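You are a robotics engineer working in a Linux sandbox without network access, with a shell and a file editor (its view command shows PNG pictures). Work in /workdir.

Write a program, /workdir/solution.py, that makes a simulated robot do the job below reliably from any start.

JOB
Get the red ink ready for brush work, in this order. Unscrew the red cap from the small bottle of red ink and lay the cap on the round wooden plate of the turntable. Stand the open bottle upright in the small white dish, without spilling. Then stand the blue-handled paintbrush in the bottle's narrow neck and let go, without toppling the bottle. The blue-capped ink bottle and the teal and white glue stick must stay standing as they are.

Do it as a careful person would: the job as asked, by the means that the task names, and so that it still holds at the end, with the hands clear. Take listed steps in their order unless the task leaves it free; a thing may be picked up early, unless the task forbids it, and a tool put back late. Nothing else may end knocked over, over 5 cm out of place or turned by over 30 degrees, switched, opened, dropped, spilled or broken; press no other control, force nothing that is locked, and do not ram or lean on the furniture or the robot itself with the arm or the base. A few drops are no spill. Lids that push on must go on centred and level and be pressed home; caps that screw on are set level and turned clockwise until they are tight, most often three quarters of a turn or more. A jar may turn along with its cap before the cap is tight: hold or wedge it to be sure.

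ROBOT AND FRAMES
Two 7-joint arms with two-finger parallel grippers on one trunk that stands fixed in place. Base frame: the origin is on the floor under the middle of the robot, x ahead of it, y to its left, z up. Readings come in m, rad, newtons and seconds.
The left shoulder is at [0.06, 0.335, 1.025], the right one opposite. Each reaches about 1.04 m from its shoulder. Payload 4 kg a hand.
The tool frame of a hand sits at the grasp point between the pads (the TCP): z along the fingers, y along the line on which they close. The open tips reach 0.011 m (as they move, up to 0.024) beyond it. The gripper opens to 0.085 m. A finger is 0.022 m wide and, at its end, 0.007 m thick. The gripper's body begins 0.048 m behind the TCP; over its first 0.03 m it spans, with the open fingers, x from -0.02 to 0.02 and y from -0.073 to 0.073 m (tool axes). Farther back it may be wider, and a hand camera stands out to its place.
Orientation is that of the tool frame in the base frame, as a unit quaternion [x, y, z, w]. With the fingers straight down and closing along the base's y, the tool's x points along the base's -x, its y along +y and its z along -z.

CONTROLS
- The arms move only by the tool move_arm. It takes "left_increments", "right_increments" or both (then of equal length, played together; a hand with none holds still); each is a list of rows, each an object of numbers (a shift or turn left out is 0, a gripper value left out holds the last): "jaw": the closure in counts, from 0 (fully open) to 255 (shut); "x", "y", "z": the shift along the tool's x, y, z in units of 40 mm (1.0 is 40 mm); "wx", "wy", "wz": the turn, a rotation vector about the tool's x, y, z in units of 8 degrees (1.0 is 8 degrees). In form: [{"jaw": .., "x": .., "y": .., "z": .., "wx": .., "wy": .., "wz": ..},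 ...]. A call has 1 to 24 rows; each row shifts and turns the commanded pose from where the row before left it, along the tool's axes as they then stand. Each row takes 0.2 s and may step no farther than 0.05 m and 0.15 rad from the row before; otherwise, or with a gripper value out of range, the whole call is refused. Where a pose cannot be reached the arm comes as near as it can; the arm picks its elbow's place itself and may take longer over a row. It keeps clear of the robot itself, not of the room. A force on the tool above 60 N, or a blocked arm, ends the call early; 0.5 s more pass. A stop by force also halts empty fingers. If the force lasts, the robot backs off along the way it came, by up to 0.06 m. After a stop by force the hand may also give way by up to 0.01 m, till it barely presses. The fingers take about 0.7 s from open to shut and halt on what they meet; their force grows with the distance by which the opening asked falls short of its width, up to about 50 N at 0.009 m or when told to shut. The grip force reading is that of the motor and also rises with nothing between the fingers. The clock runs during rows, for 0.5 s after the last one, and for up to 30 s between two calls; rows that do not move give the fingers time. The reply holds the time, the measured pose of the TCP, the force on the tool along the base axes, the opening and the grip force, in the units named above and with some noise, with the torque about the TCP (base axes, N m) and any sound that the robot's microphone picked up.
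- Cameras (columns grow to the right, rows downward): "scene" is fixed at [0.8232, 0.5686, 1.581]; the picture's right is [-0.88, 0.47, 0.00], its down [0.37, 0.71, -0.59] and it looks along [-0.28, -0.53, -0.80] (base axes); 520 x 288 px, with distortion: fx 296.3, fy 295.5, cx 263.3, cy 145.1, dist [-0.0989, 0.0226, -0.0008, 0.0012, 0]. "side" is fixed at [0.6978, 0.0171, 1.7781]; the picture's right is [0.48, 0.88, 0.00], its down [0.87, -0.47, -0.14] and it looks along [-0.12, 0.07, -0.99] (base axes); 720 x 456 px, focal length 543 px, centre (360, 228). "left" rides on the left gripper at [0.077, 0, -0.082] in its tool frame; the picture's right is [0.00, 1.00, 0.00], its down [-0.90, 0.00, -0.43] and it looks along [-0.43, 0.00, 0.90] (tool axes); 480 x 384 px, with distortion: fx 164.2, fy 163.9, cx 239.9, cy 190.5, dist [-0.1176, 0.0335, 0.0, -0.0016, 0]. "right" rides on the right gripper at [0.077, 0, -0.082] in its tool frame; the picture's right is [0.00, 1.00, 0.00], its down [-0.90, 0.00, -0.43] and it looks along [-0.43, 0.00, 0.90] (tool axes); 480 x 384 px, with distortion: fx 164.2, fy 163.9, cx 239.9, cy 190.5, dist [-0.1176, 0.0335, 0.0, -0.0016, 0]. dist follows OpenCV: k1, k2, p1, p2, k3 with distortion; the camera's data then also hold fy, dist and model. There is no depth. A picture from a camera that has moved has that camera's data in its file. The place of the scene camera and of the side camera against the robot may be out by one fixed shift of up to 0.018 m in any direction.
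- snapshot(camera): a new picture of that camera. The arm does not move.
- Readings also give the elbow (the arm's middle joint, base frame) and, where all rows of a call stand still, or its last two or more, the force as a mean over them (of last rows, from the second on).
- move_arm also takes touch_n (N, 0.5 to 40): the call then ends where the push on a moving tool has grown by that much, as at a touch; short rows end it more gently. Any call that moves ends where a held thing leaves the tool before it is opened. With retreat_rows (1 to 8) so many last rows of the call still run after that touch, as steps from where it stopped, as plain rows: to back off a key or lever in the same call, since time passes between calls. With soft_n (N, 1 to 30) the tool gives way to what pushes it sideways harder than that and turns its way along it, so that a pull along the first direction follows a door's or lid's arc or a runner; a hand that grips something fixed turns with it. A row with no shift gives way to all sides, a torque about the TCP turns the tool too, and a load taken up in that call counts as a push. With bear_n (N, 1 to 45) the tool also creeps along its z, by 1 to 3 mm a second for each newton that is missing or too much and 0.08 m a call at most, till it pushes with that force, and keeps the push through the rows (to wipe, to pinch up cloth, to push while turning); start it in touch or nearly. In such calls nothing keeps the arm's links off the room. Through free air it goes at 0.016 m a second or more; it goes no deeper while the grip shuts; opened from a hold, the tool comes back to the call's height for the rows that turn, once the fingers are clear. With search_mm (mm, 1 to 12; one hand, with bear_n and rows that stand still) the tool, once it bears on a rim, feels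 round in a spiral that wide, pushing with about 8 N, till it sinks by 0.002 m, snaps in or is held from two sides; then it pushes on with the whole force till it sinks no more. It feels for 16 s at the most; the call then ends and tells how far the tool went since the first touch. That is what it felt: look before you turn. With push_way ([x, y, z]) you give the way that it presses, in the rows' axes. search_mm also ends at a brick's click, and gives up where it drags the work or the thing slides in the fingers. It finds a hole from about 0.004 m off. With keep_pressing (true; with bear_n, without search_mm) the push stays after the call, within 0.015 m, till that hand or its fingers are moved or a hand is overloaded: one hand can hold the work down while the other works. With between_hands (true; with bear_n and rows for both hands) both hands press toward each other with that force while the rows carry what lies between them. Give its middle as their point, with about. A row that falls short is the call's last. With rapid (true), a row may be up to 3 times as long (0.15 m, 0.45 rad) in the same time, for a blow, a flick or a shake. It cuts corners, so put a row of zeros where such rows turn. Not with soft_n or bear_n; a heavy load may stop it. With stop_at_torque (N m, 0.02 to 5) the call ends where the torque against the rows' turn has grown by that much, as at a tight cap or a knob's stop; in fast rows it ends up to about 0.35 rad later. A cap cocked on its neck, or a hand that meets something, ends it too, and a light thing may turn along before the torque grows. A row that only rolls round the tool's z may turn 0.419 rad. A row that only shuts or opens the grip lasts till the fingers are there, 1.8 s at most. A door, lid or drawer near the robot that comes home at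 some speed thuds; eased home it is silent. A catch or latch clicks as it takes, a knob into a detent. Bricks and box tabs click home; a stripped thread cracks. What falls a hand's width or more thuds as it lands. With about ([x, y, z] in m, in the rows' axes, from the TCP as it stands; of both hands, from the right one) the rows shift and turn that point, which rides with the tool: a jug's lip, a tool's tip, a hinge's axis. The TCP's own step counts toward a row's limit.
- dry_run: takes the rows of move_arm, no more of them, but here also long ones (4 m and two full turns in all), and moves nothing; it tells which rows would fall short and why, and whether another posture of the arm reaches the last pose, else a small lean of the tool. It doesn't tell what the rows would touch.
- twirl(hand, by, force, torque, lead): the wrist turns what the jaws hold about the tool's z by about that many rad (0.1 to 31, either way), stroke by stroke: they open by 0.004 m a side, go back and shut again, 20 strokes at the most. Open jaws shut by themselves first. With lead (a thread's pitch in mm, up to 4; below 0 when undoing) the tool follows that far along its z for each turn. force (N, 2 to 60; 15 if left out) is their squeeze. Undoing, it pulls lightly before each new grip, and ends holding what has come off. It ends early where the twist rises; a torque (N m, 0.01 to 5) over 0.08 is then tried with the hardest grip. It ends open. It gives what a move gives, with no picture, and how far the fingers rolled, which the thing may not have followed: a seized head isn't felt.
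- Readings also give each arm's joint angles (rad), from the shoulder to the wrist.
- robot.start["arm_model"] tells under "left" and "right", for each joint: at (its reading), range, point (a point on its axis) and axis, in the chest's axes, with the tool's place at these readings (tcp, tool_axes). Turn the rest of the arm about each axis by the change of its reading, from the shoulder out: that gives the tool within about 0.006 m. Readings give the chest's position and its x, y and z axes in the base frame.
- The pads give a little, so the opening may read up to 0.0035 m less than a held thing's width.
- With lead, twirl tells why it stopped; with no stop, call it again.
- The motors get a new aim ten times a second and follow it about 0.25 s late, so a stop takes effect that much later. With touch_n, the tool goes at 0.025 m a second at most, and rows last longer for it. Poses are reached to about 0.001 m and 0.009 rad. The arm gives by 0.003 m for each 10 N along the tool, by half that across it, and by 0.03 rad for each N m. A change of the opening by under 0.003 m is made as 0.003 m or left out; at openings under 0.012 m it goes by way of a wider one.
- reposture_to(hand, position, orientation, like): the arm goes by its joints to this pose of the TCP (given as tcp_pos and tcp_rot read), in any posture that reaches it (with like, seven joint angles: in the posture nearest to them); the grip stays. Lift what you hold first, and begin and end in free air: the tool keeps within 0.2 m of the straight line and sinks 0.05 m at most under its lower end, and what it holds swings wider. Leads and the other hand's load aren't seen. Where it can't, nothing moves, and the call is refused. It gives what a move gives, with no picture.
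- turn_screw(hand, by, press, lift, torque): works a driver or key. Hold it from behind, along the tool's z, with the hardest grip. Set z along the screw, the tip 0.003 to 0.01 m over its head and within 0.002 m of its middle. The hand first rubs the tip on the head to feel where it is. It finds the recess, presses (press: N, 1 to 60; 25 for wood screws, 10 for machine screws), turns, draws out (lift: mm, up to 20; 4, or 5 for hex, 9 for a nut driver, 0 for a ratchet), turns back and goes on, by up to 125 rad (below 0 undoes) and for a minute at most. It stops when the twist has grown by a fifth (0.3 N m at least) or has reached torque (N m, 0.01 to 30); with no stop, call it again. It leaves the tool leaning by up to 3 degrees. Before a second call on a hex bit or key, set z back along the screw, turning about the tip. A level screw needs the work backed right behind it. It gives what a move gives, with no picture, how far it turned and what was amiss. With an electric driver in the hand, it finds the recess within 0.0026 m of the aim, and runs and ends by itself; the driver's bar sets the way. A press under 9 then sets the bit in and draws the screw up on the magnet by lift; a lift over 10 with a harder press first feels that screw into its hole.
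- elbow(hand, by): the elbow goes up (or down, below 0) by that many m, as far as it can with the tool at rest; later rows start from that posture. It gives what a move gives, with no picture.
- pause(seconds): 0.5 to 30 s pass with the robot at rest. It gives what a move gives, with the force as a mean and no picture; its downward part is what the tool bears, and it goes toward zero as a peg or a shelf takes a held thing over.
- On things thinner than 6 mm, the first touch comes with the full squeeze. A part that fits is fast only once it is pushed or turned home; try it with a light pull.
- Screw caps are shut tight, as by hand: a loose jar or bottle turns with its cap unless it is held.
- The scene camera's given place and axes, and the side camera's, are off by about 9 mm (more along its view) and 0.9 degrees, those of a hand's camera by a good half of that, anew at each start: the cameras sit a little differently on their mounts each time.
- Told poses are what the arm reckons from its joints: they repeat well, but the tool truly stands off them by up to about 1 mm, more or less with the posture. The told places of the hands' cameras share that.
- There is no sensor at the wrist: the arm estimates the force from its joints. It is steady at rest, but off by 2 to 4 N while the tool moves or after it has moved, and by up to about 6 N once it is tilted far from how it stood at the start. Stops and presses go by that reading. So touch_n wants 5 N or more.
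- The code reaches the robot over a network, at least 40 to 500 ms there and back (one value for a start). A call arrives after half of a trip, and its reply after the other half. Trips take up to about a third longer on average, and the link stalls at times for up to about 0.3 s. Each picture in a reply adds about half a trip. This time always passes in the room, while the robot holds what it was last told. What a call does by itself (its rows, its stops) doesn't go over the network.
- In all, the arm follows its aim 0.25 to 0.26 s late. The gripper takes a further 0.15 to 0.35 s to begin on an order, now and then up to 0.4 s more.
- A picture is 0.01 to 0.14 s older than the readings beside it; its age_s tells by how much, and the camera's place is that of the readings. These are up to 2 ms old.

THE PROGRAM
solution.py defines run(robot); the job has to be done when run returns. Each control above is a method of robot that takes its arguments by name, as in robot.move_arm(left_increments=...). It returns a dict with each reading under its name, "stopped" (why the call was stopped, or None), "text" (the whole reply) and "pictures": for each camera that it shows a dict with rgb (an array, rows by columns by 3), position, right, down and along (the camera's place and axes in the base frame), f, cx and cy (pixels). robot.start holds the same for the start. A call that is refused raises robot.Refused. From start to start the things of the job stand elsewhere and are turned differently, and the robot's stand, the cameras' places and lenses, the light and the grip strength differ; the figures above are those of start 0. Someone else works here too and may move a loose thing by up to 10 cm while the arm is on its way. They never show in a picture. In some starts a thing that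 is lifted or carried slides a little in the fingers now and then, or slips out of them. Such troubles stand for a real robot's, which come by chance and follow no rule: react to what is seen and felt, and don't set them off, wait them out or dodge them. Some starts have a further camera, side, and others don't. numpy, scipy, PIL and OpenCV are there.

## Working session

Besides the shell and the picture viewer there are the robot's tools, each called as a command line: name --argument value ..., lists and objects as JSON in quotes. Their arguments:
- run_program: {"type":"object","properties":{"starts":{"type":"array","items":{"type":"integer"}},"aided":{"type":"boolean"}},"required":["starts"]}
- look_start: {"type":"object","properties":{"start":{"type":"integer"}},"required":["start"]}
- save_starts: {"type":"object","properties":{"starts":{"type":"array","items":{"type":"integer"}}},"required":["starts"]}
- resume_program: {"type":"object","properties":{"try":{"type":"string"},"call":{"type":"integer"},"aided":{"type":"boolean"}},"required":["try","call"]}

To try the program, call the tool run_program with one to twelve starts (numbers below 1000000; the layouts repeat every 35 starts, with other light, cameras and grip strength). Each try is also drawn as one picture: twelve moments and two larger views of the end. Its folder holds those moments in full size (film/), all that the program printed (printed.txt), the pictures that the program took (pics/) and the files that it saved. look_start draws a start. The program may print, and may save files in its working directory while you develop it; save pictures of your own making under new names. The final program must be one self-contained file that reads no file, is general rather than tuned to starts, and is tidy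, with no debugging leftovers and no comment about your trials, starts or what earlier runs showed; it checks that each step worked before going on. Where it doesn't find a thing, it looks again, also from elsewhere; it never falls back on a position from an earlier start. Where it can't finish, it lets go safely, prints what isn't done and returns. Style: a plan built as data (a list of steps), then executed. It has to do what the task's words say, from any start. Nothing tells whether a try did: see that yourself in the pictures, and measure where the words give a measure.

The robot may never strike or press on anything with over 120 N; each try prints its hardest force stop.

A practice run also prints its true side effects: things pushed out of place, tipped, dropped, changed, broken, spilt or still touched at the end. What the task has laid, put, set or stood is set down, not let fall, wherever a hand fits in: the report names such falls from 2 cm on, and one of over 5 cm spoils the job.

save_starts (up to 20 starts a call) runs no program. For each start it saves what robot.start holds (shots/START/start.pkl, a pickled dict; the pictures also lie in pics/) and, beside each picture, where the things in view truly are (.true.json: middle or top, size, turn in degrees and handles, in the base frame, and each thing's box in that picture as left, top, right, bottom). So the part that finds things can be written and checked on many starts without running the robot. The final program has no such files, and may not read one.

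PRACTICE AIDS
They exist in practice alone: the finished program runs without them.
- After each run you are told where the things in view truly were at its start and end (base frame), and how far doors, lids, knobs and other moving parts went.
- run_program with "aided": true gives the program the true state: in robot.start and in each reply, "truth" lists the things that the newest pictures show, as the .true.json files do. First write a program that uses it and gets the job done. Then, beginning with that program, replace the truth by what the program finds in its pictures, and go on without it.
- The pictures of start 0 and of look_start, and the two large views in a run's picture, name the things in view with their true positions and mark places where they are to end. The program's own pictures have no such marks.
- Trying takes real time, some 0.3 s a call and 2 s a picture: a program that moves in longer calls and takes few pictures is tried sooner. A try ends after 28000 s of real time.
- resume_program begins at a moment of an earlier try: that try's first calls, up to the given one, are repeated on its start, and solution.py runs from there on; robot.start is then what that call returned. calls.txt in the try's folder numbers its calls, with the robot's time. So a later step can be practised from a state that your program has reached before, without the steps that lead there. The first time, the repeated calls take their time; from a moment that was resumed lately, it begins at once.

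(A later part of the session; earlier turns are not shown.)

```bash
cd /workdir/dev; wc -l src/*; cat src/0_head.py src/1_geometry.py src/2_vision.py
```

```text
   50 src/0_head.py
   98 src/1_geometry.py
  353 src/2_vision.py
  148 src/3_arm.py
  302 src/4_job.py
  616 src/5_steps.py
 1567 total
"""Get the red ink ready for brush work.

The hand cameras are calibrated on the table's grain and find the things. The left hand
stands the closed bottle where both hands reach it, the right hand holds it, and the left
unscrews the cap and lays it on the turntable. The left hand then stands the bottle in the
dish, and the right hand stands the brush in its neck.

Lengths are in metres and angles in degrees. A pose is [x, y, z, heading, lean]: the fingers
lean from straight down toward the heading and close along a level line; the camera is on
the side of the heading. A thing's place is the middle of its foot.
"""
from collections import namedtuple
from contextlib import nullcontext, suppress
from functools import cached_property, lru_cache
from itertools import combinations, product

import cv2
import numpy as np
from scipy.optimize import least_squares
from scipy.spatial import ConvexHull, cKDTree
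from scipy.spatial.transform import Rotation

UP = np.array([0.0, 0.0, 1.0])

# Round things, as (radius, height) from the foot upward.
PROFILES = {
    "closed bottle": [(0.0205, 0.0), (0.0205, 0.034), (0.016, 0.046), (0.016, 0.059)],
    "open bottle": [(0.0205, 0.0), (0.0205, 0.034), (0.0135, 0.045), (0.0135, 0.056)],
    "blue bottle": [(0.0205, 0.0), (0.0205, 0.034), (0.016, 0.046), (0.016, 0.059)],
    "cap": [(0.016, 0.0), (0.016, 0.013)],
    "dish": [(0.03, 0.0), (0.045, 0.029)],
    "plate": [(0.109, 0.031), (0.109, 0.045)],
    "glue stick": [(0.0125, 0.0), (0.0125, 0.097)],
}
CAP_SEAT = 0.046        # the cap's foot above the bottle's
NECK_TOP = 0.056
DISH_FLOOR = 0.007
PLATE_TOP = 0.045
BRUSH_LENGTH = 0.19
BRUSH_RADIUS = 0.0055
BRUSH_HEAD = 0.05       # ferrule and bristles


class Trouble(Exception):
    """A step did not go as it should; it may be tried again."""


class NoWay(Trouble):
    """A move could not be planned, and nothing has moved."""


# ------------------------------------------------------------------ geometry

def unit(vectors):
    return vectors / np.linalg.norm(vectors, axis=-1, keepdims=True)


def apart(a, b):
    """Level distance between two places."""
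    return float(np.linalg.norm(a[:2] - b[:2]))


def off_line(point, start, way):
    """A point's distance from a line."""
    return float(np.linalg.norm(np.cross(point - start, way)))


def square_to(vector):
    """Two unit vectors, square to this one and to each other."""
    return np.linalg.svd(vector[None])[2][1:]


def bearing(vector):
    return float(np.degrees(np.arctan2(vector[1], vector[0])))


def axes(pose):
    """The tool's axes, as columns, at one pose or at several."""
    angles = np.asarray(pose)[..., 3:] * [1, -1]
    return Rotation.from_euler("ZY", angles, degrees=True).as_matrix() * [1, -1, -1]


def pose_with(tool_point, place, heading, lean):
    """The pose that brings a point of the tool to a place."""
    pose = np.r_[place, heading, lean]
    pose[:3] -= axes(pose) @ tool_point
    return pose


def shifted(pose, shift):
    return pose + np.r_[shift, 0, 0]


def backed(pose, distance):
    """The pose drawn back along the fingers."""
    return shifted(pose, -distance * axes(pose)[:, 2])


def between(path, step, turn):
    """Poses along a path, past its first one, at most a step and a turn apart."""
    poses = []
    for a, b in zip(path, path[1:]):
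        count = max(np.linalg.norm(b[:3] - a[:3]) / step, np.linalg.norm(b[3:] - a[3:]) / turn, 1)
        poses.extend(np.linspace(a, b, int(np.ceil(count)) + 1)[1:])
    return np.array(poses)


def rings(profile, count=24):
    """Points round a round thing whose foot is at the origin."""
    angles = np.linspace(0, 2 * np.pi, count, endpoint=False)
    return np.array([(r * np.cos(a), r * np.sin(a), h) for r, h in profile for a in angles])


def hand_boxes(opening):
    """The hand's outline in the tool frame, as boxes given by their x, y and z spans."""
    gap = opening / 2
    wide = max(0.062, gap + 0.031)
    finger = [((-0.011, 0.011), (gap, gap + 0.008), (-0.016, 0.022)),
              ((-0.014, 0.014), (gap, gap + 0.024), (-0.03, -0.014))]
    return finger + [(x, (-y[1], -y[0]), z) for x, y, z in finger] + [
        ((-0.02, 0.02), (-wide, wide), (-0.09, -0.03)),
        ((-0.037, 0.037), (-0.037, 0.037), (-0.13, -0.08)),
        ((-0.052, -0.037), (-0.017, 0.017), (-0.12, -0.08)),
        ((0.04, 0.092), (-0.015, 0.015), (-0.113, -0.076)),
        ((-0.04, 0.08), (-0.045, 0.045), (-0.175, -0.13)),
        ((-0.042, 0.042), (-0.042, 0.042), (-0.35, -0.175))]


@lru_cache(maxsize=None)
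def hand_parts(opening_mm):
    """Points on each of the hand's boxes in the tool frame."""
    parts = []
    for box in hand_boxes(opening_mm / 1000):
        spacing = 0.012 if box[2][1] > -0.1 else 0.024
        ticks = [np.linspace(low, high, int((high - low) / spacing) + 2) for low, high in box]
        parts.append(np.array([p for p in product(*ticks) if any(v in span for v, span in zip(p, box))]))
    return parts


def hand_points(opening):
    return np.concatenate(hand_parts(round(1000 * opening)))


def placed(points, poses):
    """Points of the tool in the base frame, for all the poses together."""
    poses = np.atleast_2d(poses)
    return (points @ axes(poses).transpose(0, 2, 1) + poses[:, None, :3]).reshape(-1, 3)


# ------------------------------------------------------------------ pictures

def grid(xs, ys, z):
    return np.stack(np.broadcast_arrays(xs[:, None], ys[None, :], z), -1)


def ticks(reach, step):
    return np.arange(-reach, reach + step / 2, step)


def blur(image, sigma):
    return cv2.GaussianBlur(image, (0, 0), sigma)


def ramp(values, low, high):
    return np.clip((values - low) / (high - low), 0, 1)


# A camera's corrections: a shift in the base frame, its mount's shift and turn in its own axes,
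# and its colour cast.
Camera = namedtuple("Camera", "shift mount cast", defaults=(np.zeros(3), np.zeros(6), np.zeros(2)))

CAMERA = np.array([0.077, 0.0, -0.082])     # in the tool frame
WOOD = np.array([0.26, 0.33])               # the logarithms of red over green and green over blue


class View:
    """A picture with its corrected camera."""

    def __init__(self, picture, camera=Camera()):
        self.picture = picture
        self.logs = np.log(np.asarray(picture["rgb"], np.float32) + 8)
        self.clear = np.ones(self.logs.shape[:2], np.float32)   # 0 where a hand is in the way
        self.lens = np.array([[picture["f"], 0, picture["cx"]],
                              [0, picture.get("fy", picture["f"]), picture["cy"]], [0, 0, 1.0]])
        self.dist = np.array(picture.get("dist", np.zeros(5)), float)
        self.correct(camera)

    def correct(self, camera):
        told = np.column_stack([self.picture[key] for key in ("right", "down", "along")])
        self.eye = self.picture["position"] + camera.shift + told @ camera.mount[:3]
        self.axes = told @ Rotation.from_rotvec(camera.mount[3:]).as_matrix()
        self.cast = camera.cast

    def slant(self, point):
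        """How far from straight down a point is seen."""
        return np.degrees(np.arccos(unit(self.eye - point)[..., 2]))

    def project(self, points):
        local = (points - self.eye) @ self.axes
        depth = np.maximum(local[..., 2], 1e-4)
        x, y = local[..., 0] / depth, local[..., 1] / depth
        k1, k2, p1, p2, k3 = self.dist
        r2 = x * x + y * y
        radial = 1 + r2 * (k1 + r2 * (k2 + r2 * k3))
        u = x * radial + 2 * p1 * x * y + p2 * (r2 + 2 * x * x)
        v = y * radial + p1 * (r2 + 2 * y * y) + 2 * p2 * x * y
        return np.clip(np.stack([u, v], -1) * self.lens.diagonal()[:2] + self.lens[:2, 2], -1e4, 1e4)

    def on_plane(self, pixels, z):
        """The points of a level plane that these pixels show."""
        flat = cv2.undistortPointsIter(pixels.reshape(-1, 1, 2), self.lens, self.dist, None, None,
                                       (cv2.TERM_CRITERIA_COUNT, 20, 0))[:, 0]
        rays = np.c_[flat, np.ones(len(flat))] @ self.axes.T
        return self.eye + rays * (z - self.eye[2]) / rays[:, 2:]

    def sample(self, image, points, blend=cv2.INTER_LINEAR):
        """An image's values where a 2-D array of points shows; 0 outside the picture."""
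        pixels = self.project(points).astype(np.float32)
        return cv2.remap(image, pixels[..., 0], pixels[..., 1], blend)

    def shows(self, points):
        return self.sample(self.clear, points) > 0.99

    def cover(self, points):
        """Marks what a convex body hides."""
        rays = points - self.eye
        far = np.linalg.norm(rays, axis=1)
        ahead = points[(rays @ self.axes[:, 2] > 0.2 * far) & (far > 0.045)]
        if len(ahead) > 2:
            cv2.fillConvexPoly(self.clear, cv2.convexHull(self.project(ahead).astype(np.int32)), 0)

    @cached_property
    def wood(self):
        """The logarithms of red, green and blue that the wood has in this picture."""
        wooden = (self.clear > 0) & (self.logs[..., 0] - self.logs[..., 2] > 0.25)
        return np.median(self.logs[wooden] if wooden.any() else self.logs[0], axis=0)

    @cached_property
    def shades(self):
        """How much each pixel has of each shade that marks a thing. A step of 1 is a clear edge."""
        red, green, blue = cv2.split(blur(self.logs, 0.5))
        warm, yellow = red - green - float(self.cast[0]), green - blue - float(self.cast[1])
        light = (red + green + blue) / 3 - self.wood.mean()
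        reddish = ramp(np.minimum(warm, warm - yellow), 0.05, 0.3)
        return {"red": reddish,
                "blue": ramp(-yellow, 0.0, 0.2),
                "teal": ramp(np.minimum(-warm, yellow - warm), 0.05, 0.3),
                "white": ramp(light, -0.6, -0.2) * ramp(abs(warm) + abs(yellow), 0.42, 0.22),
                "straw": blur(yellow - 1.3 * warm, 1.0) / 0.04,
                "ink": (1.2 * reddish - light / 0.4) * ramp(yellow, -0.35, -0.15)}


# ------------------------------------------------------------------ calibration

def table_height(views, low, high):
    """The height of the level plane on which the views agree best."""
    xs, ys = np.arange(0.55, 0.95, 0.004), np.arange(-0.45, 0.45, 0.004)
    layers = [np.dstack([view.logs[..., 0] - view.logs[..., 2], view.logs.max(axis=2) > 4.6]) for view in views]

    def agreement(z):
        details = []
        for view, layer in zip(views, layers):
            tint, lit = cv2.split(view.sample(layer, grid(xs, ys, z)))
            lit = (cv2.erode(lit, np.ones((3, 3))) > 0.9).astype(np.float32)
            fine, coarse = (blur(tint * lit, s) / (blur(lit, s) + 1e-4) for s in (2, 10))
            detail = ((fine - coarse) * lit).ravel()
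            details.append(detail / (np.linalg.norm(detail) + 1e-9))
        return np.linalg.norm(np.sum(details, axis=0))

    return float(max(np.arange(low, high, 0.005), key=agreement))


def best_match(patch, window):
    """How far from a window's middle a patch fits, in cells, and that shift's weight; or None."""
    fit = cv2.matchTemplate(window, patch, cv2.TM_CCOEFF_NORMED).astype(float)
    peak = np.array(np.unravel_index(fit.argmax(), fit.shape))
    if fit.max() < 0.7 or peak.min() == 0 or peak.max() == len(fit) - 1:
        return None
    top = fit[peak[0] - 1:peak[0] + 2, peak[1] - 1:peak[1] + 2]
    twist = (top[0, 0] + top[2, 2] - top[0, 2] - top[2, 0]) / 4
    bend = -np.array([[top[:, 1] @ [1, -2, 1], twist], [twist, top[1] @ [1, -2, 1]]])
    if np.linalg.eigvalsh(bend)[0] < 0.005:
        return None
    slope = np.array([top[2, 1] - top[0, 1], top[1, 2] - top[1, 0]]) / 2
    return peak - len(fit) // 2 + np.linalg.solve(bend, slope), np.linalg.cholesky(bend / 0.15).T


def grain_matches(views, table, reach, cell=0.0015, half=14):
    """Spots of the table that two views share: their two numbers, two pixels and a weight."""
    x, y, _ = np.mean([view.eye for view in views], axis=0)
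    points = grid(x + np.arange(-0.3, 0.4, cell), y + np.arange(-0.4, 0.4, cell), table)
    grains, usable = [], []
    for view in views:
        flat = view.sample(view.logs.mean(axis=2), points, cv2.INTER_CUBIC)
        seen = view.shows(points) & (view.slant(points) < 60)
        grains.append(blur(flat, 1.2) - blur(flat, 5))
        usable.append(cv2.erode(seen.astype(np.uint8), np.ones((2 * half + 9, 2 * half + 9))))
    wide = half + reach
    for a, b in combinations(range(len(views)), 2):
        for i, j in product(*(range(wide, size - wide, half) for size in points.shape[:2])):
            if usable[a][i, j] and usable[b][i, j]:
                match = best_match(grains[a][i - half:i + half + 1, j - half:j + half + 1],
                                   grains[b][i - wide:i + wide + 1, j - wide:j + wide + 1])
                if match:
                    there = points[i, j] + np.r_[cell * match[0], 0]
                    yield (a, b), (views[a].project(points[i, j]), views[b].project(there)), match[1]


def align(views, camera, table):
    """Adjusts a camera's mount and the table's height till the views agree on the table.
    Gives the number of spots that then agree, the camera and the height."""
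    def apply(state):
        for view in views:
            view.correct(camera._replace(mount=state[:6]))

    def misses(state):
        apply(state)
        spots = np.zeros((len(numbers), 2, 3))
        for number in np.unique(numbers):
            spots[numbers == number] = views[number].on_plane(pixels[numbers == number], state[6])
        gaps = np.einsum("nij,nj->ni", weights, spots[:, 0, :2] - spots[:, 1, :2])
        return np.r_[1000 * gaps.ravel(), state[:6] / 0.02]

    best = np.r_[camera.mount, table]
    for reach, tolerance in ((14, 3.0), (5, 1.0), (3, 0.6)):
        apply(best)
        matches = list(grain_matches(views, best[6], reach))
        if not matches:
            return 0, camera, table
        numbers, pixels, weights = map(np.array, zip(*matches))
        best = least_squares(misses, best, loss="cauchy", f_scale=tolerance, x_scale=0.01).x
    agreeing = abs(misses(best)[:-6]).reshape(-1, 2).max(axis=1) < 1
    return agreeing.sum(), camera._replace(mount=best[:6]), best[6]


def calibrate(views, poses, table):
    """Corrects a hand's views from these poses, and gives the camera and the table's height.
    Of the level planes near that height, the table is the one of which they share the most."""
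    shift = np.mean(placed(CAMERA[None], poses) - [view.picture["position"] for view in views], axis=0)
    cast = -np.diff(np.mean([view.wood for view in views], axis=0)) - WOOD
    fits = [align(views, Camera(shift, np.zeros(6), cast), table + lower) for lower in (0, -0.025, -0.05)]
    agreeing, camera, table = max(fits, key=lambda fit: fit[0])
    if agreeing < 120:
        raise Trouble("a hand's pictures do not agree on the table")
    for view in views:
        view.correct(camera)
    return camera, table


# ------------------------------------------------------------------ finding round things

# A part of a round thing that stands out by a shade, and the most slant at which it shows.
Mark = namedtuple("Mark", "shade profile slant", defaults=(56,))
Sighting = namedtuple("Sighting", "score place")

CAP_ON = [(0.016, 0.046), (0.016, 0.059)]
MARKS = {
    "closed bottle": [Mark("red", CAP_ON)],
    "blue bottle": [Mark("blue", CAP_ON)],
    "cap": [Mark("red", PROFILES["cap"])],
    "glue stick": [Mark("teal", [(0.0125, 0.062), (0.0125, 0.097)])],
    "dish": [Mark("white", PROFILES["dish"])],
    "plate": [Mark("straw", PROFILES["plate"])],
    "open bottle": [Mark("ink", [(0.019, 0.009), (0.019, 0.033)], 42), Mark("ink", [(0.0105, 0.048)], 16)],
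}


def outline(view, points, count=48):
    """Points spread round a convex body's outline in a view, and at each a step of one pixel outward."""
    rays = unit(points - view.eye)
    sight = unit(rays.mean(axis=0))
    across = square_to(sight)
    corners = ConvexHull(rays @ across.T / (rays @ sight)[:, None]).vertices
    loop = np.r_[corners, corners[0]]
    arc = np.r_[0, np.cumsum(np.linalg.norm(np.diff(rays[loop], axis=0), axis=1))]
    rim = np.column_stack([np.interp(np.arange(count) * arc[-1] / count, arc, c) for c in points[loop].T])
    rays = rim - view.eye
    outward = unit(np.cross(np.roll(rim, 1, axis=0) - np.roll(rim, -1, axis=0), rays))
    outward *= -np.sign(outward @ sight)[:, None]
    return rim, outward * np.linalg.norm(rays, axis=1, keepdims=True) / view.lens[0, 0]


def contrast(view, mark, place, shifts, depths):
    """For each shift from a place, how well a mark stands out there, so many pixels from its outline."""
    rim, outward = outline(view, place + rings(mark.profile, 48))
    shade, rims, scores = view.shades[mark.shade], rim + shifts[:, None], []
    for depth in depths:
        inner, outer = rims - depth * outward, rims + depth * outward
        seen = view.shows(inner) & view.shows(outer)
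        steps = np.clip(view.sample(shade, inner) - view.sample(shade, outer), -1, 1)
        scores.append((steps * seen).sum(axis=1) / np.maximum(seen.sum(axis=1), len(rim) / 2))
    return np.mean(scores, axis=0)


def fit_round(view, marks, place):
    """The best place for a round thing near a guess, at the guess's height."""
    marks = [mark for mark in marks if view.slant(place + mark.profile[-1][1] * UP) < mark.slant]
    if not marks:
        return Sighting(0.0, place)
    for reach, step, depths in ((0.018, 0.002, (3,)), (0.0036, 0.0004, (1, 2, 3)), (0, 1, (2, 3))):
        shifts = grid(ticks(reach, step), ticks(reach, step), 0).reshape(-1, 3)
        scores = np.mean([contrast(view, mark, place, shifts, depths) for mark in marks], axis=0)
        place = place + shifts[(scores - 12 * np.linalg.norm(shifts, axis=1)).argmax()]
    return Sighting(float(scores.max()), place)


def in_plain_view(view, mark, place):
    """Whether a mark at this place shows nearly whole, and well within its slant."""
    rim = place + rings(mark.profile)
    return view.shows(rim[None]).mean() > 0.75 and view.slant(rim.mean(axis=0)) < mark.slant - 10


def likely_discs(view, mark, middle, reach, count=3, cell=0.004):
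    """The points, level with a middle and within reach of it, most like the middle of a mark."""
    radius = max(mark.profile)[0]
    points = middle + grid(ticks(reach + radius, cell), ticks(reach + radius, cell), 0)
    shade = np.where(view.shows(points), view.sample(view.shades[mark.shade], points), np.nan)
    total = np.zeros(shade.shape)
    for way in rings([(1 / cell, 0)], 32)[:, :2]:
        inner, outer = (np.roll(shade, np.round(way * (radius + d)).astype(int), (0, 1)) for d in (-0.007, 0.007))
        total += np.nan_to_num(np.clip(inner - outer, -1, 1)) / 32
    total[(np.linalg.norm(points - middle, axis=2) > reach) | (view.slant(points) > mark.slant)] = 0
    peaks = (total == cv2.dilate(total, np.ones((11, 11)))) & (total > 0.15)
    return points[peaks][np.argsort(-total[peaks])[:count]]


def mark_height(name):
    return np.mean([height for _, height in MARKS[name][0].profile])


def meeting_point(eyes, points):
    """Where most of the lines of sight from these eyes through these points meet."""
    ways, start = unit(points - eyes), np.median(points, axis=0)

    def misses(point):
        return np.r_[np.cross(ways, point - eyes).ravel(), 0.1 * (point[2] - start[2])]

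    return least_squares(misses, start, loss="cauchy", f_scale=0.002, x_scale=0.01).x


# ------------------------------------------------------------------ finding the brush

# A straight blue handle: where it begins, the way toward its other end, how clear that
# beginning is, how white it is before it, and how much of a whole handle follows.
Handle = namedtuple("Handle", "collar way step ferrule length")


def blue_lines(view, middle, plane, reach, cell=0.0015):
    """Thin blue lines on the plane through a middle that two unit vectors span, as (point, way)."""
    flat = grid(ticks(reach, cell), ticks(reach, cell), 0)[..., :2]
    points = middle + flat @ plane
    blue = view.sample(view.shades["blue"], points) * view.shows(points)
    thin = cv2.morphologyEx(blue, cv2.MORPH_TOPHAT, cv2.getStructuringElement(cv2.MORPH_ELLIPSE, (13, 13)))
    count, labels = cv2.connectedComponents((thin > 0.25).astype(np.uint8))
    spots, weights, labels = flat[labels > 0], thin[labels > 0], labels[labels > 0]
    for label in range(1, count):
        on_line = labels == label
        if on_line.sum() * cell ** 2 < 1e-4:
            continue
        for _ in range(3):
            centre = np.average(spots[on_line], axis=0, weights=weights[on_line])
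            spreads, (across, along) = (a.T for a in np.linalg.eigh(np.cov(spots[on_line].T, aweights=weights[on_line])))
            on_line = (abs((spots - centre) @ across) < 0.007) & (abs((spots - centre) @ along) < 0.11)
            if spreads[1] < 0.008 ** 2 or on_line.sum() < 20:
                break
        else:
            yield middle + centre @ plane, along @ plane


def running_mean(values, seen, first, last):
    """At each sample, the mean of those from so many to so many further on; NaN where few are seen."""
    total, count = (np.roll(np.convolve(row, np.ones(last - first), "same"), -(first + last) // 2)
                    for row in (values * seen, seen))
    return total / np.where(count >= 0.7 * min(last - first, 50), count, np.nan)


def find_handles(view, middle, plane, reach):
    """Each blue line on a plane, read both ways as the brush's handle."""
    for point, along in blue_lines(view, middle, plane, reach):
        sideways = np.outer([-0.01, -0.002, 0, 0.002, 0.01], np.cross(along, np.cross(*plane)))
        for way in (along, -along):
            line = point + np.outer(ticks(0.16, 0.001), way)
            strip = line[:, None] + sideways
            seen = view.shows(strip[:, 1:4]).all(axis=1)
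            blue = view.sample(view.shades["blue"], strip[:, 1:4]).mean(axis=1)
            white = view.sample(view.shades["white"], strip) @ [-1 / 2, 1 / 3, 1 / 3, 1 / 3, -1 / 2]
            step, ferrule, length = np.nan_to_num([
                running_mean(blue, seen, 0, 14) - running_mean(blue, seen, -14, 0),
                running_mean(white, seen, -26, -4), running_mean(blue, seen, 0, 130)])
            at = step[:161].argmax()
            yield Handle(line[at], way, step[at], ferrule[at], length[at])


def upright(brush):
    return brush[1, 2] - brush[0, 2] > 0.12


def brush_from(collar, way):
    """The brush's tip and end."""
    return collar + np.outer([-BRUSH_HEAD, BRUSH_LENGTH - BRUSH_HEAD], way)
```

```bash
cd /workdir/dev; cat src/3_arm.py src/4_job.py
```

```text
# ------------------------------------------------------------------ arms

# What a hand holds: its grip width, and its foot (a brush's tip) and outline in the tool frame.
Load = namedtuple("Load", "name width foot points")

WRIST = np.array([0.0, 0.0, -0.31])
WRIST_RANGE = (0.335, 0.715)    # from the shoulder
FULL_OPENING = 0.085


class Arm:
    """One arm, moved by poses. The two arms share one dict of the newest readings."""

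    def __init__(self, robot, readings, name):
        self.robot, self.readings, self.name = robot, readings, name
        self.side = 1 if name == "left" else -1
        model = readings["arm_model"][name]
        chest = np.array(readings["chest axes"]).T
        self.shoulder = readings["chest position"] + chest @ model["point"][1]
        self.heading = np.degrees(model["at"][6]) * model["axis"][6][2]
        self.camera = Camera()
        self.squeezing = False
        self.load = self.lost = None

    def read(self, key):
        return np.array(self.readings[f"{self.name}_{key}"])

    @property
    def place(self):
        return self.read("tcp_pos")

    @property
    def frame(self):
        return Rotation.from_quat(self.read("tcp_rot")).as_matrix()

    @property
    def opening(self):
        return float(self.read("grip_width"))

    @property
    def pose(self):
        x, y, z = self.frame.T
        turn = (bearing(y) + 90 - self.heading + 180) % 360 - 180
        return np.r_[self.place, self.heading + turn, np.degrees(np.arctan2(x[2], -z[2]))]

    def outline(self, opening=None):
        """The hand and its load in the tool frame."""
        points = hand_points(self.opening if opening is None else opening)
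        return points if self.load is None else np.r_[points, self.load.points]

    def located(self, points):
        """Points of the tool in the base frame."""
        return self.place + points @ self.frame.T

    def rows(self, poses):
        place, frame, rows = self.place, self.frame, []
        for pose in poses:
            shift = frame.T @ (pose[:3] - place) / 0.04
            turn = Rotation.from_matrix(frame.T @ axes(pose)).as_rotvec(degrees=True) / 8
            rows.append(dict(zip(("x", "y", "z", "wx", "wy", "wz"), np.r_[shift, turn].tolist())))
            place, frame = pose[:3], axes(pose)
        return rows

    def spans(self, poses):
        """Whether the arm's length suits all these poses."""
        lengths = np.linalg.norm(placed(WRIST[None], poses) - self.shoulder, axis=1)
        return WRIST_RANGE[0] <= lengths.min() and lengths.max() <= WRIST_RANGE[1]

    def can_follow(self, path):
        rows = self.rows(between([self.pose, *path], 0.2, 35))
        try:
            reply = self.robot.dry_run(**{f"{self.name}_increments": rows})
        except self.robot.Refused:
            return False
        return "every row is in reach" in reply["text"]

    def play(self, rows, **options):
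        """Runs rows and tells whether they were stopped."""
        reply = self.robot.move_arm(**{f"{self.name}_increments": rows}, **options)
        self.readings.update(reply)
        return bool(reply["stopped"])

    def check_load(self):
        left_tool = f"({self.name} hand): the held thing left" in (self.readings.get("stopped") or "")
        if self.load and (left_tool or self.opening < 0.6 * self.load.width):
            self.lost, self.load = self.load, None
            raise Trouble(f"the {self.lost.name} slipped out of the {self.name} hand")

    def move(self, *path, step=0.03, touch=None):
        """Follows a path. With touch (N) it stops at a contact, and tells whether it did."""
        poses = between([self.pose, *path], step, 7)
        options = {"touch_n": touch} if touch else {}
        for first in range(0, len(poses), 24):
            part = poses[first:first + 24]
            stopped = self.play(self.rows(part), **options)
            self.heading = part[len(part) // 2, 3]
            self.check_load()
            if stopped and touch:
                return True
            if stopped or np.linalg.norm(self.place - part[-1, :3]) > 0.012:
                raise Trouble(f"the {self.name} hand did not get where it was sent")
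        return False

    def settle(self, pose):
        """Goes to a pose nearby, to within a millimetre."""
        if np.linalg.norm(self.place - pose[:3]) > 0.001:
            self.move(pose, step=0.01)

    def nudge(self, rise, turn=0):
        """Lifts and turns a hand that points straight down, from the pose that it was last told.
        Unlike move, this takes no notice of how far a fixed thing in its grip deflects it."""
        count = int(np.ceil(max(abs(rise) / 0.002, abs(turn) / 7.5)))
        stopped = self.play([{"z": -rise / count / 0.04, "wz": -turn / count / 8}] * count)
        self.heading += turn
        if stopped:
            raise Trouble(f"the {self.name} hand was stopped")

    def open(self, opening):
        self.load, self.squeezing = None, False
        if abs(self.opening - opening) > 0.002:
            self.play([{"jaw": round(255 * (1 - opening / FULL_OPENING))}])

    def shut(self):
        """Shuts the fingers and tells the width of what they hold."""
        self.squeezing = True
        self.play([{"jaw": 255}])
        return self.opening

    def hold(self, name, foot, points):
        """Notes what the fingers hold, by its foot and outline in the base frame."""
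        self.load = Load(name, self.opening, (foot - self.place) @ self.frame,
                         (points - self.place) @ self.frame)

    def feel_toward(self, pose, sure):
        """Moves toward a pose till the hand touches, and tells how far short of it that was.
        A touch more than `sure` short counts only if it comes twice."""
        way, last = unit(self.place - pose[:3]), None
        for _ in range(6):
            if not self.move(pose, step=0.003, touch=5):
                return 0.0
            short = float((self.place - pose[:3]) @ way)
            if short < sure or (last is not None and last - short < 0.002):
                break
            last = short
            self.move(shifted(pose, (short + 0.004) * way))
        return short


# ------------------------------------------------------------------ the room and ways through it

# One way to do something: its cost, the poses that it needs and the least gap that it leaves.
Option = namedtuple("Option", "cost poses gap")

ROOMY = 0.018           # a gap that is wide enough
TIGHT = 0.003           # the least gap that will do
MOVED = 0.018           # a thing seen this far from its place has been moved

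# Poses of the left hand, with heights above the table; the right hand's are mirrored.
PARKED = (0.45, 0.42, 0.27, 0, 20)
LOOKOUTS = [(0.60, 0.16, 0.19, -180, 0), (0.64, 0.14, 0.17, -90, 0), (0.66, 0.06, 0.16, -35, 45),
            (0.66, 0.15, 0.18, 0, 20), (0.70, 0.27, 0.17, 25, 35)]
FURTHER_LOOKOUTS = [(0.57, 0.05, 0.24, -30, 20), (0.60, 0.36, 0.24, 20, 15), (0.73, 0.2, 0.24, 0, 35)]

SMALL = ("closed bottle", "open bottle", "blue bottle", "cap", "glue stick")
# What a thing may come to stand on, the highest first: within what radius, and how high.
IN_DISH = ("dish", 0.03, DISH_FLOOR)
BASES = {"cap": [("open bottle", 0.012, 0.05), ("plate", 0.1, PLATE_TOP), IN_DISH], "open bottle": [IN_DISH]}


class Job:
    """What is known of the room, and how the hands look and move in it."""

    def __init__(self, robot):
        self.robot = robot
        readings = dict(robot.start)
        self.left, self.right = Arm(robot, readings, "left"), Arm(robot, readings, "right")
        self.table = table_height([View(readings["pictures"][name])
                                   for name in ("left", "right", "scene")], 0.6, 0.92)
        self.things = {}        # places by name; for the brush, its tip and its end
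        self.ground = []        # points known to lie over the table
        self.checked = False

    def other(self, arm):
        return self.right if arm is self.left else self.left

    def held(self, name):
        return any(arm.load and arm.load.name == name for arm in (self.left, self.right))

    def station(self, arm, pose):
        return np.array(pose) * [1, arm.side, 1, arm.side, 1] + [0, 0, self.table, 0, 0]

    # -- room

    def gap(self, points, skip=()):
        """The least distance from these points to the things that stand or lie about."""
        posts = []
        for name, place in self.things.items():
            if name in skip or self.held(name):
                continue
            if name == "brush" and upright(place):
                posts.append((*self.things["open bottle"][:2], 0.06, place[0, 2] + BRUSH_LENGTH))
            elif name == "brush":
                posts += [(x, y, 0.008, z + 0.006) for x, y, z in np.linspace(*place, 14)]
            else:
                posts += [(*place[:2], max(r0, r1), place[2] + h1)
                          for (r0, _), (r1, h1) in zip(PROFILES[name], PROFILES[name][1:])]
        least = 0.05
        for x, y, radius, top in posts:
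            near = points[points[:, 2] < top + least]
            if len(near):
                out, above = np.hypot(near[:, 0] - x, near[:, 1] - y) - radius, near[:, 2] - top
                corner = (out > 0) & (above > 0)
                least = min(least, np.where(corner, np.hypot(out, above), np.maximum(out, above)).min())
        return float(least)

    def room(self, arm, poses):
        """The least gap that a hand and its load leave to the things, the other hand and the table.
        The table's height is well known, so half as much will do there."""
        other = self.other(arm)
        points = placed(arm.outline(), poses)
        to_hand = cKDTree(placed(other.outline(), other.pose)).query(points, distance_upper_bound=0.06)[0]
        return min(self.gap(points), to_hand.min() - 0.005, 2 * (points[:, 2].min() - self.table))

    def choose(self, arm, options, what):
        """The poses of the roomiest option within reach; among roomy ones, of the cheapest."""
        fit = sorted((o for o in options if o.gap > TIGHT),
                     key=lambda o: o.cost - 200 * min(o.gap, ROOMY))
        for option in fit[:40]:
            if arm.can_follow(option.poses):
                return option.poses
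        raise NoWay(f"the {arm.name} hand has no room or no reach {what}")

    def come_clear(self, arm):
        """Lifts a hand straight up if it or its load is down in or between things."""
        points = arm.located(arm.outline())
        if self.gap(points) < 0:
            height = next((h for h in np.arange(0.02, 0.2, 0.01) if self.gap(points + h * UP) > ROOMY), 0.2)
            arm.move(shifted(arm.pose, height * UP), step=0.008)

    def travel(self, arm, goal):
        """Goes to a pose round or over whatever is in the way. A load stays low and goes slowly."""
        self.come_clear(arm)
        start = arm.pose
        ends = min(self.room(arm, start), self.room(arm, goal))
        across = np.cross(unit(goal[:3] - start[:3] + [1e-6, 0, 0]), UP)
        routes = [[goal]]
        for lift, swerve in product((0, 0.02, 0.05, 0.1, 0.15), (0, 0.04, -0.04, 0.08, -0.08, 0.14, -0.14)):
            top = max(start[2], goal[2]) + lift
            a, b = shifted(start, (top - start[2]) * UP), shifted(goal, (top - goal[2]) * UP)
            routes.append([a, shifted((a + b) / 2, swerve * across), b, goal])

        def cost(route):
            corners = np.array([start, *route])[:, :3]
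            length = np.linalg.norm(np.diff(corners, axis=0), axis=1).sum()
            return length + (5 * corners[:, 2].max() if arm.load else 0)

        routes.sort(key=cost)
        for margin in (ROOMY, ROOMY / 2, TIGHT):
            for route in routes:
                poses = between([start, *route], 0.012, 6)
                if self.room(arm, poses) >= min(margin, ends - 0.002) and arm.can_follow(route):
                    arm.move(*route, step=0.015 if arm.load else 0.03)
                    arm.settle(goal)
                    return
        raise NoWay(f"the {arm.name} hand finds no free way")

    def park(self, arm):
        goal = self.station(arm, PARKED)
        if np.linalg.norm(arm.place - goal[:3]) > 0.02:
            self.travel(arm, goal)

    def rise(self, arm):
        """Lifts an empty hand straight up till it is above the things."""
        height = self.table + 0.15 - arm.place[2]
        if height > 0:
            arm.move(shifted(arm.pose, height * UP))

    # -- finding things in a picture

    def base(self, name, place):
        """The name of what a thing stands on at a place (None for the table), and its height."""
        for base, radius, height in BASES.get(name, ()):
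            if apart(place, self.things[base]) < radius:
                return base, self.things[base][2] + height
        return None, self.table

    def fallen(self, arm, load):
        """Where a load that left a hand is likely to be."""
        if load.name == "brush":
            return arm.located(load.points[[0, -1]]) * [1, 1, 0] + (self.table + BRUSH_RADIUS) * UP
        place = arm.located(load.foot)
        return np.r_[place[:2], self.base(load.name, place)[1]]

    def vacant(self, name, place):
        """Whether no other small thing is known to stand at a place."""
        others = set(SMALL) & set(self.things) - {name, self.base(name, place)[0]}
        return name not in SMALL or all(self.held(o) or apart(place, self.things[o]) > 0.03 for o in others)

    def grounded(self, name, view, point):
        """Where a round thing stands if its mark lies on the line of sight through a point."""
        height, ray = mark_height(name), point - view.eye
        for level in [self.things[base][2] + top for base, _, top in BASES.get(name, ())] + [self.table]:
            place = view.eye + ray * (level + height - view.eye[2]) / ray[2] - height * UP
            if abs(self.base(name, place)[1] - level) < 1e-4:
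                break
        return place

    def find_round(self, name, view, middle, reach):
        marks = MARKS[name]
        if name in self.things:
            near = fit_round(view, marks, self.things[name])
            credible = apart(near.place, self.things[name]) < 0.01 or in_plain_view(view, marks[0], near.place)
            if near.score > 0.5 and credible and self.vacant(name, near.place):
                return np.r_[near.place[:2], self.base(name, near.place)[1]]
        points = likely_discs(view, marks[0], np.r_[middle[:2], self.table + mark_height(name)], reach)
        found = [fit_round(view, marks, self.grounded(name, view, point)) for point in points]
        found = [s for s in found
                 if s.score > 0.65 and in_plain_view(view, marks[0], s.place) and self.vacant(name, s.place)]
        return max(found, key=lambda s: s.score).place if found else None

    def find_lying(self, view, middle, reach):
        """The brush on the table. Its ferrule tells its ends apart, unless it lies as before."""
        last = self.things.get("brush", np.inf)
        middle = np.r_[middle[:2], self.table + BRUSH_RADIUS]
        for handle in find_handles(view, middle, np.eye(3)[:2], reach + BRUSH_LENGTH / 2):
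            brush = brush_from(handle.collar, handle.way)
            known = handle.ferrule > 0.45 or abs(brush - last).max() < 0.012
            if known and min(handle.step, handle.length) > 0.6 and view.slant(handle.collar) < 55:
                return brush
        return None

    def find_standing(self, view):
        """The brush, taken as upright, if its handle is seen to begin in the open bottle's neck."""
        neck = self.things["open bottle"] + NECK_TOP * UP
        for handle in find_handles(view, neck, square_to(neck - view.eye), 0.12):
            near = off_line(neck, handle.collar, handle.way) < 0.012 and np.linalg.norm(handle.collar - neck) < 0.025
            if near and min(handle.step, handle.length) > 0.3:
                return brush_from(neck, UP)
        return None

    def find_held(self, view, arm):
        """The brush in a hand. Where the handle's beginning does not show, it is taken to be as before."""
        tip, end = arm.located(arm.load.points[[0, -1]])
        way = unit(end - tip)
        collar = tip + BRUSH_HEAD * way
        for handle in find_handles(view, collar + 0.03 * way, arm.frame.T[::2], 0.1):
            if handle.way @ way > 0.85 and off_line(arm.place, handle.collar, handle.way) < 0.03:
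                slide = (handle.collar - collar) @ handle.way
                clear = handle.step > 0.4 and abs(slide) < 0.035
                return brush_from(handle.collar - (0 if clear else slide) * handle.way, handle.way)
        return None

    def find(self, name, view, reach=0.16):
        """A thing's place in a picture, within reach of where it was if that is known; or None."""
        middle, reach = (self.middle(name), reach) if name in self.things else (view.eye, 0.45)
        if name != "brush":
            return self.find_round(name, view, middle, reach)
        standing = self.find_standing(view) if "open bottle" in self.things else None
        return self.find_lying(view, middle, reach) if standing is None else standing

    # -- looking

    def look(self, arm):
        view = View(self.robot.snapshot(camera=arm.name)["pictures"][arm.name], arm.camera)
        for hand in (self.left, self.right):
            for part in hand_parts(round(1000 * hand.opening)):
                view.cover(hand.located(part))
            if hand.load and hand.load.name != "brush":
                view.cover(hand.located(hand.load.points))
        return view

    def face(self, arm, target, heading, slant, distance):
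        """Points a hand's camera at a target from about that heading, slant from the vertical and distance."""
        options = []
        for turn, tip, back in product(range(-60, 61, 15), (-20, -10, 0, 10), (0, 0.04, 0.08)):
            way = axes([0, 0, 0, heading + turn, slant + tip])[:, 2]
            pose = pose_with(CAMERA, target - (distance + back) * way, heading + turn, slant + tip + 10)
            if arm.spans(pose):
                cost = abs(turn) / 60 + abs(tip) / 40 + back * 6
                options.append(Option(cost, [pose], self.room(arm, pose) - 0.012))
        self.travel(arm, self.choose(arm, options, "to look")[0])

    def watch(self, arm, *sight):
        self.face(arm, *sight)
        return self.look(arm)

    def toward(self, arm, place):
        return bearing(place - arm.shoulder)

    def middle(self, name):
        return np.atleast_2d(self.things[name]).mean(axis=0)

    def note(self, name, view, slack=0.0, reach=0.16):
        """Tells whether a picture shows a thing, and keeps its place if it is off by more than the slack.
        What stood on a thing that has been moved is taken to have gone along."""
        found = self.find(name, view, reach)
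        if found is None:
            return False
        shift = found - self.things.get(name, np.inf)
        if abs(shift).max() > MOVED:
            for rider in set(BASES) & set(self.things):
                if not self.held(rider) and self.base(rider, self.things[rider])[0] == name:
                    self.things[rider] = self.things[rider] + shift
        if abs(shift).max() > slack:
            self.things[name] = found
        return True

    def refresh(self, view):
        """Keeps up with things that have been moved."""
        for name in list(self.things):
            if not self.held(name):
                self.note(name, view, slack=MOVED)

    def stays(self, name, arm, within):
        """Looks from where the hand is. True if the thing is still within that much of its place."""
        before, view = self.things[name], self.look(arm)
        self.refresh(view)
        return self.note(name, view) and abs(self.things[name] - before).max() < within

    def search_views(self, name, arm):
        """One hand's pictures of a thing's last place and then of the whole table."""
        if name in self.things:
            with suppress(Trouble):
                place = self.middle(name)
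                yield self.watch(arm, place, self.toward(arm, place), 10, 0.27)
        for lookout in FURTHER_LOOKOUTS + LOOKOUTS[::-1]:
            pose = self.station(arm, lookout)
            if self.room(arm, pose) > ROOMY:
                with suppress(Trouble):
                    self.travel(arm, pose)
                    yield self.look(arm)

    def seek(self, name, arm):
        """Looks for a thing till it is found, with this hand and then the other, if they are free."""
        for seeker in (arm, self.other(arm)):
            if seeker.load:
                continue
            self.rise(seeker)
            if not self.other(seeker).load:
                self.rise(self.other(seeker))
                self.park(self.other(seeker))
            for view in self.search_views(name, seeker):
                self.refresh(view)
                if self.note(name, view, reach=0.3):
                    if seeker is not arm:
                        self.park(seeker)
                    return
        raise Trouble(f"the {name} is nowhere to be seen")
```

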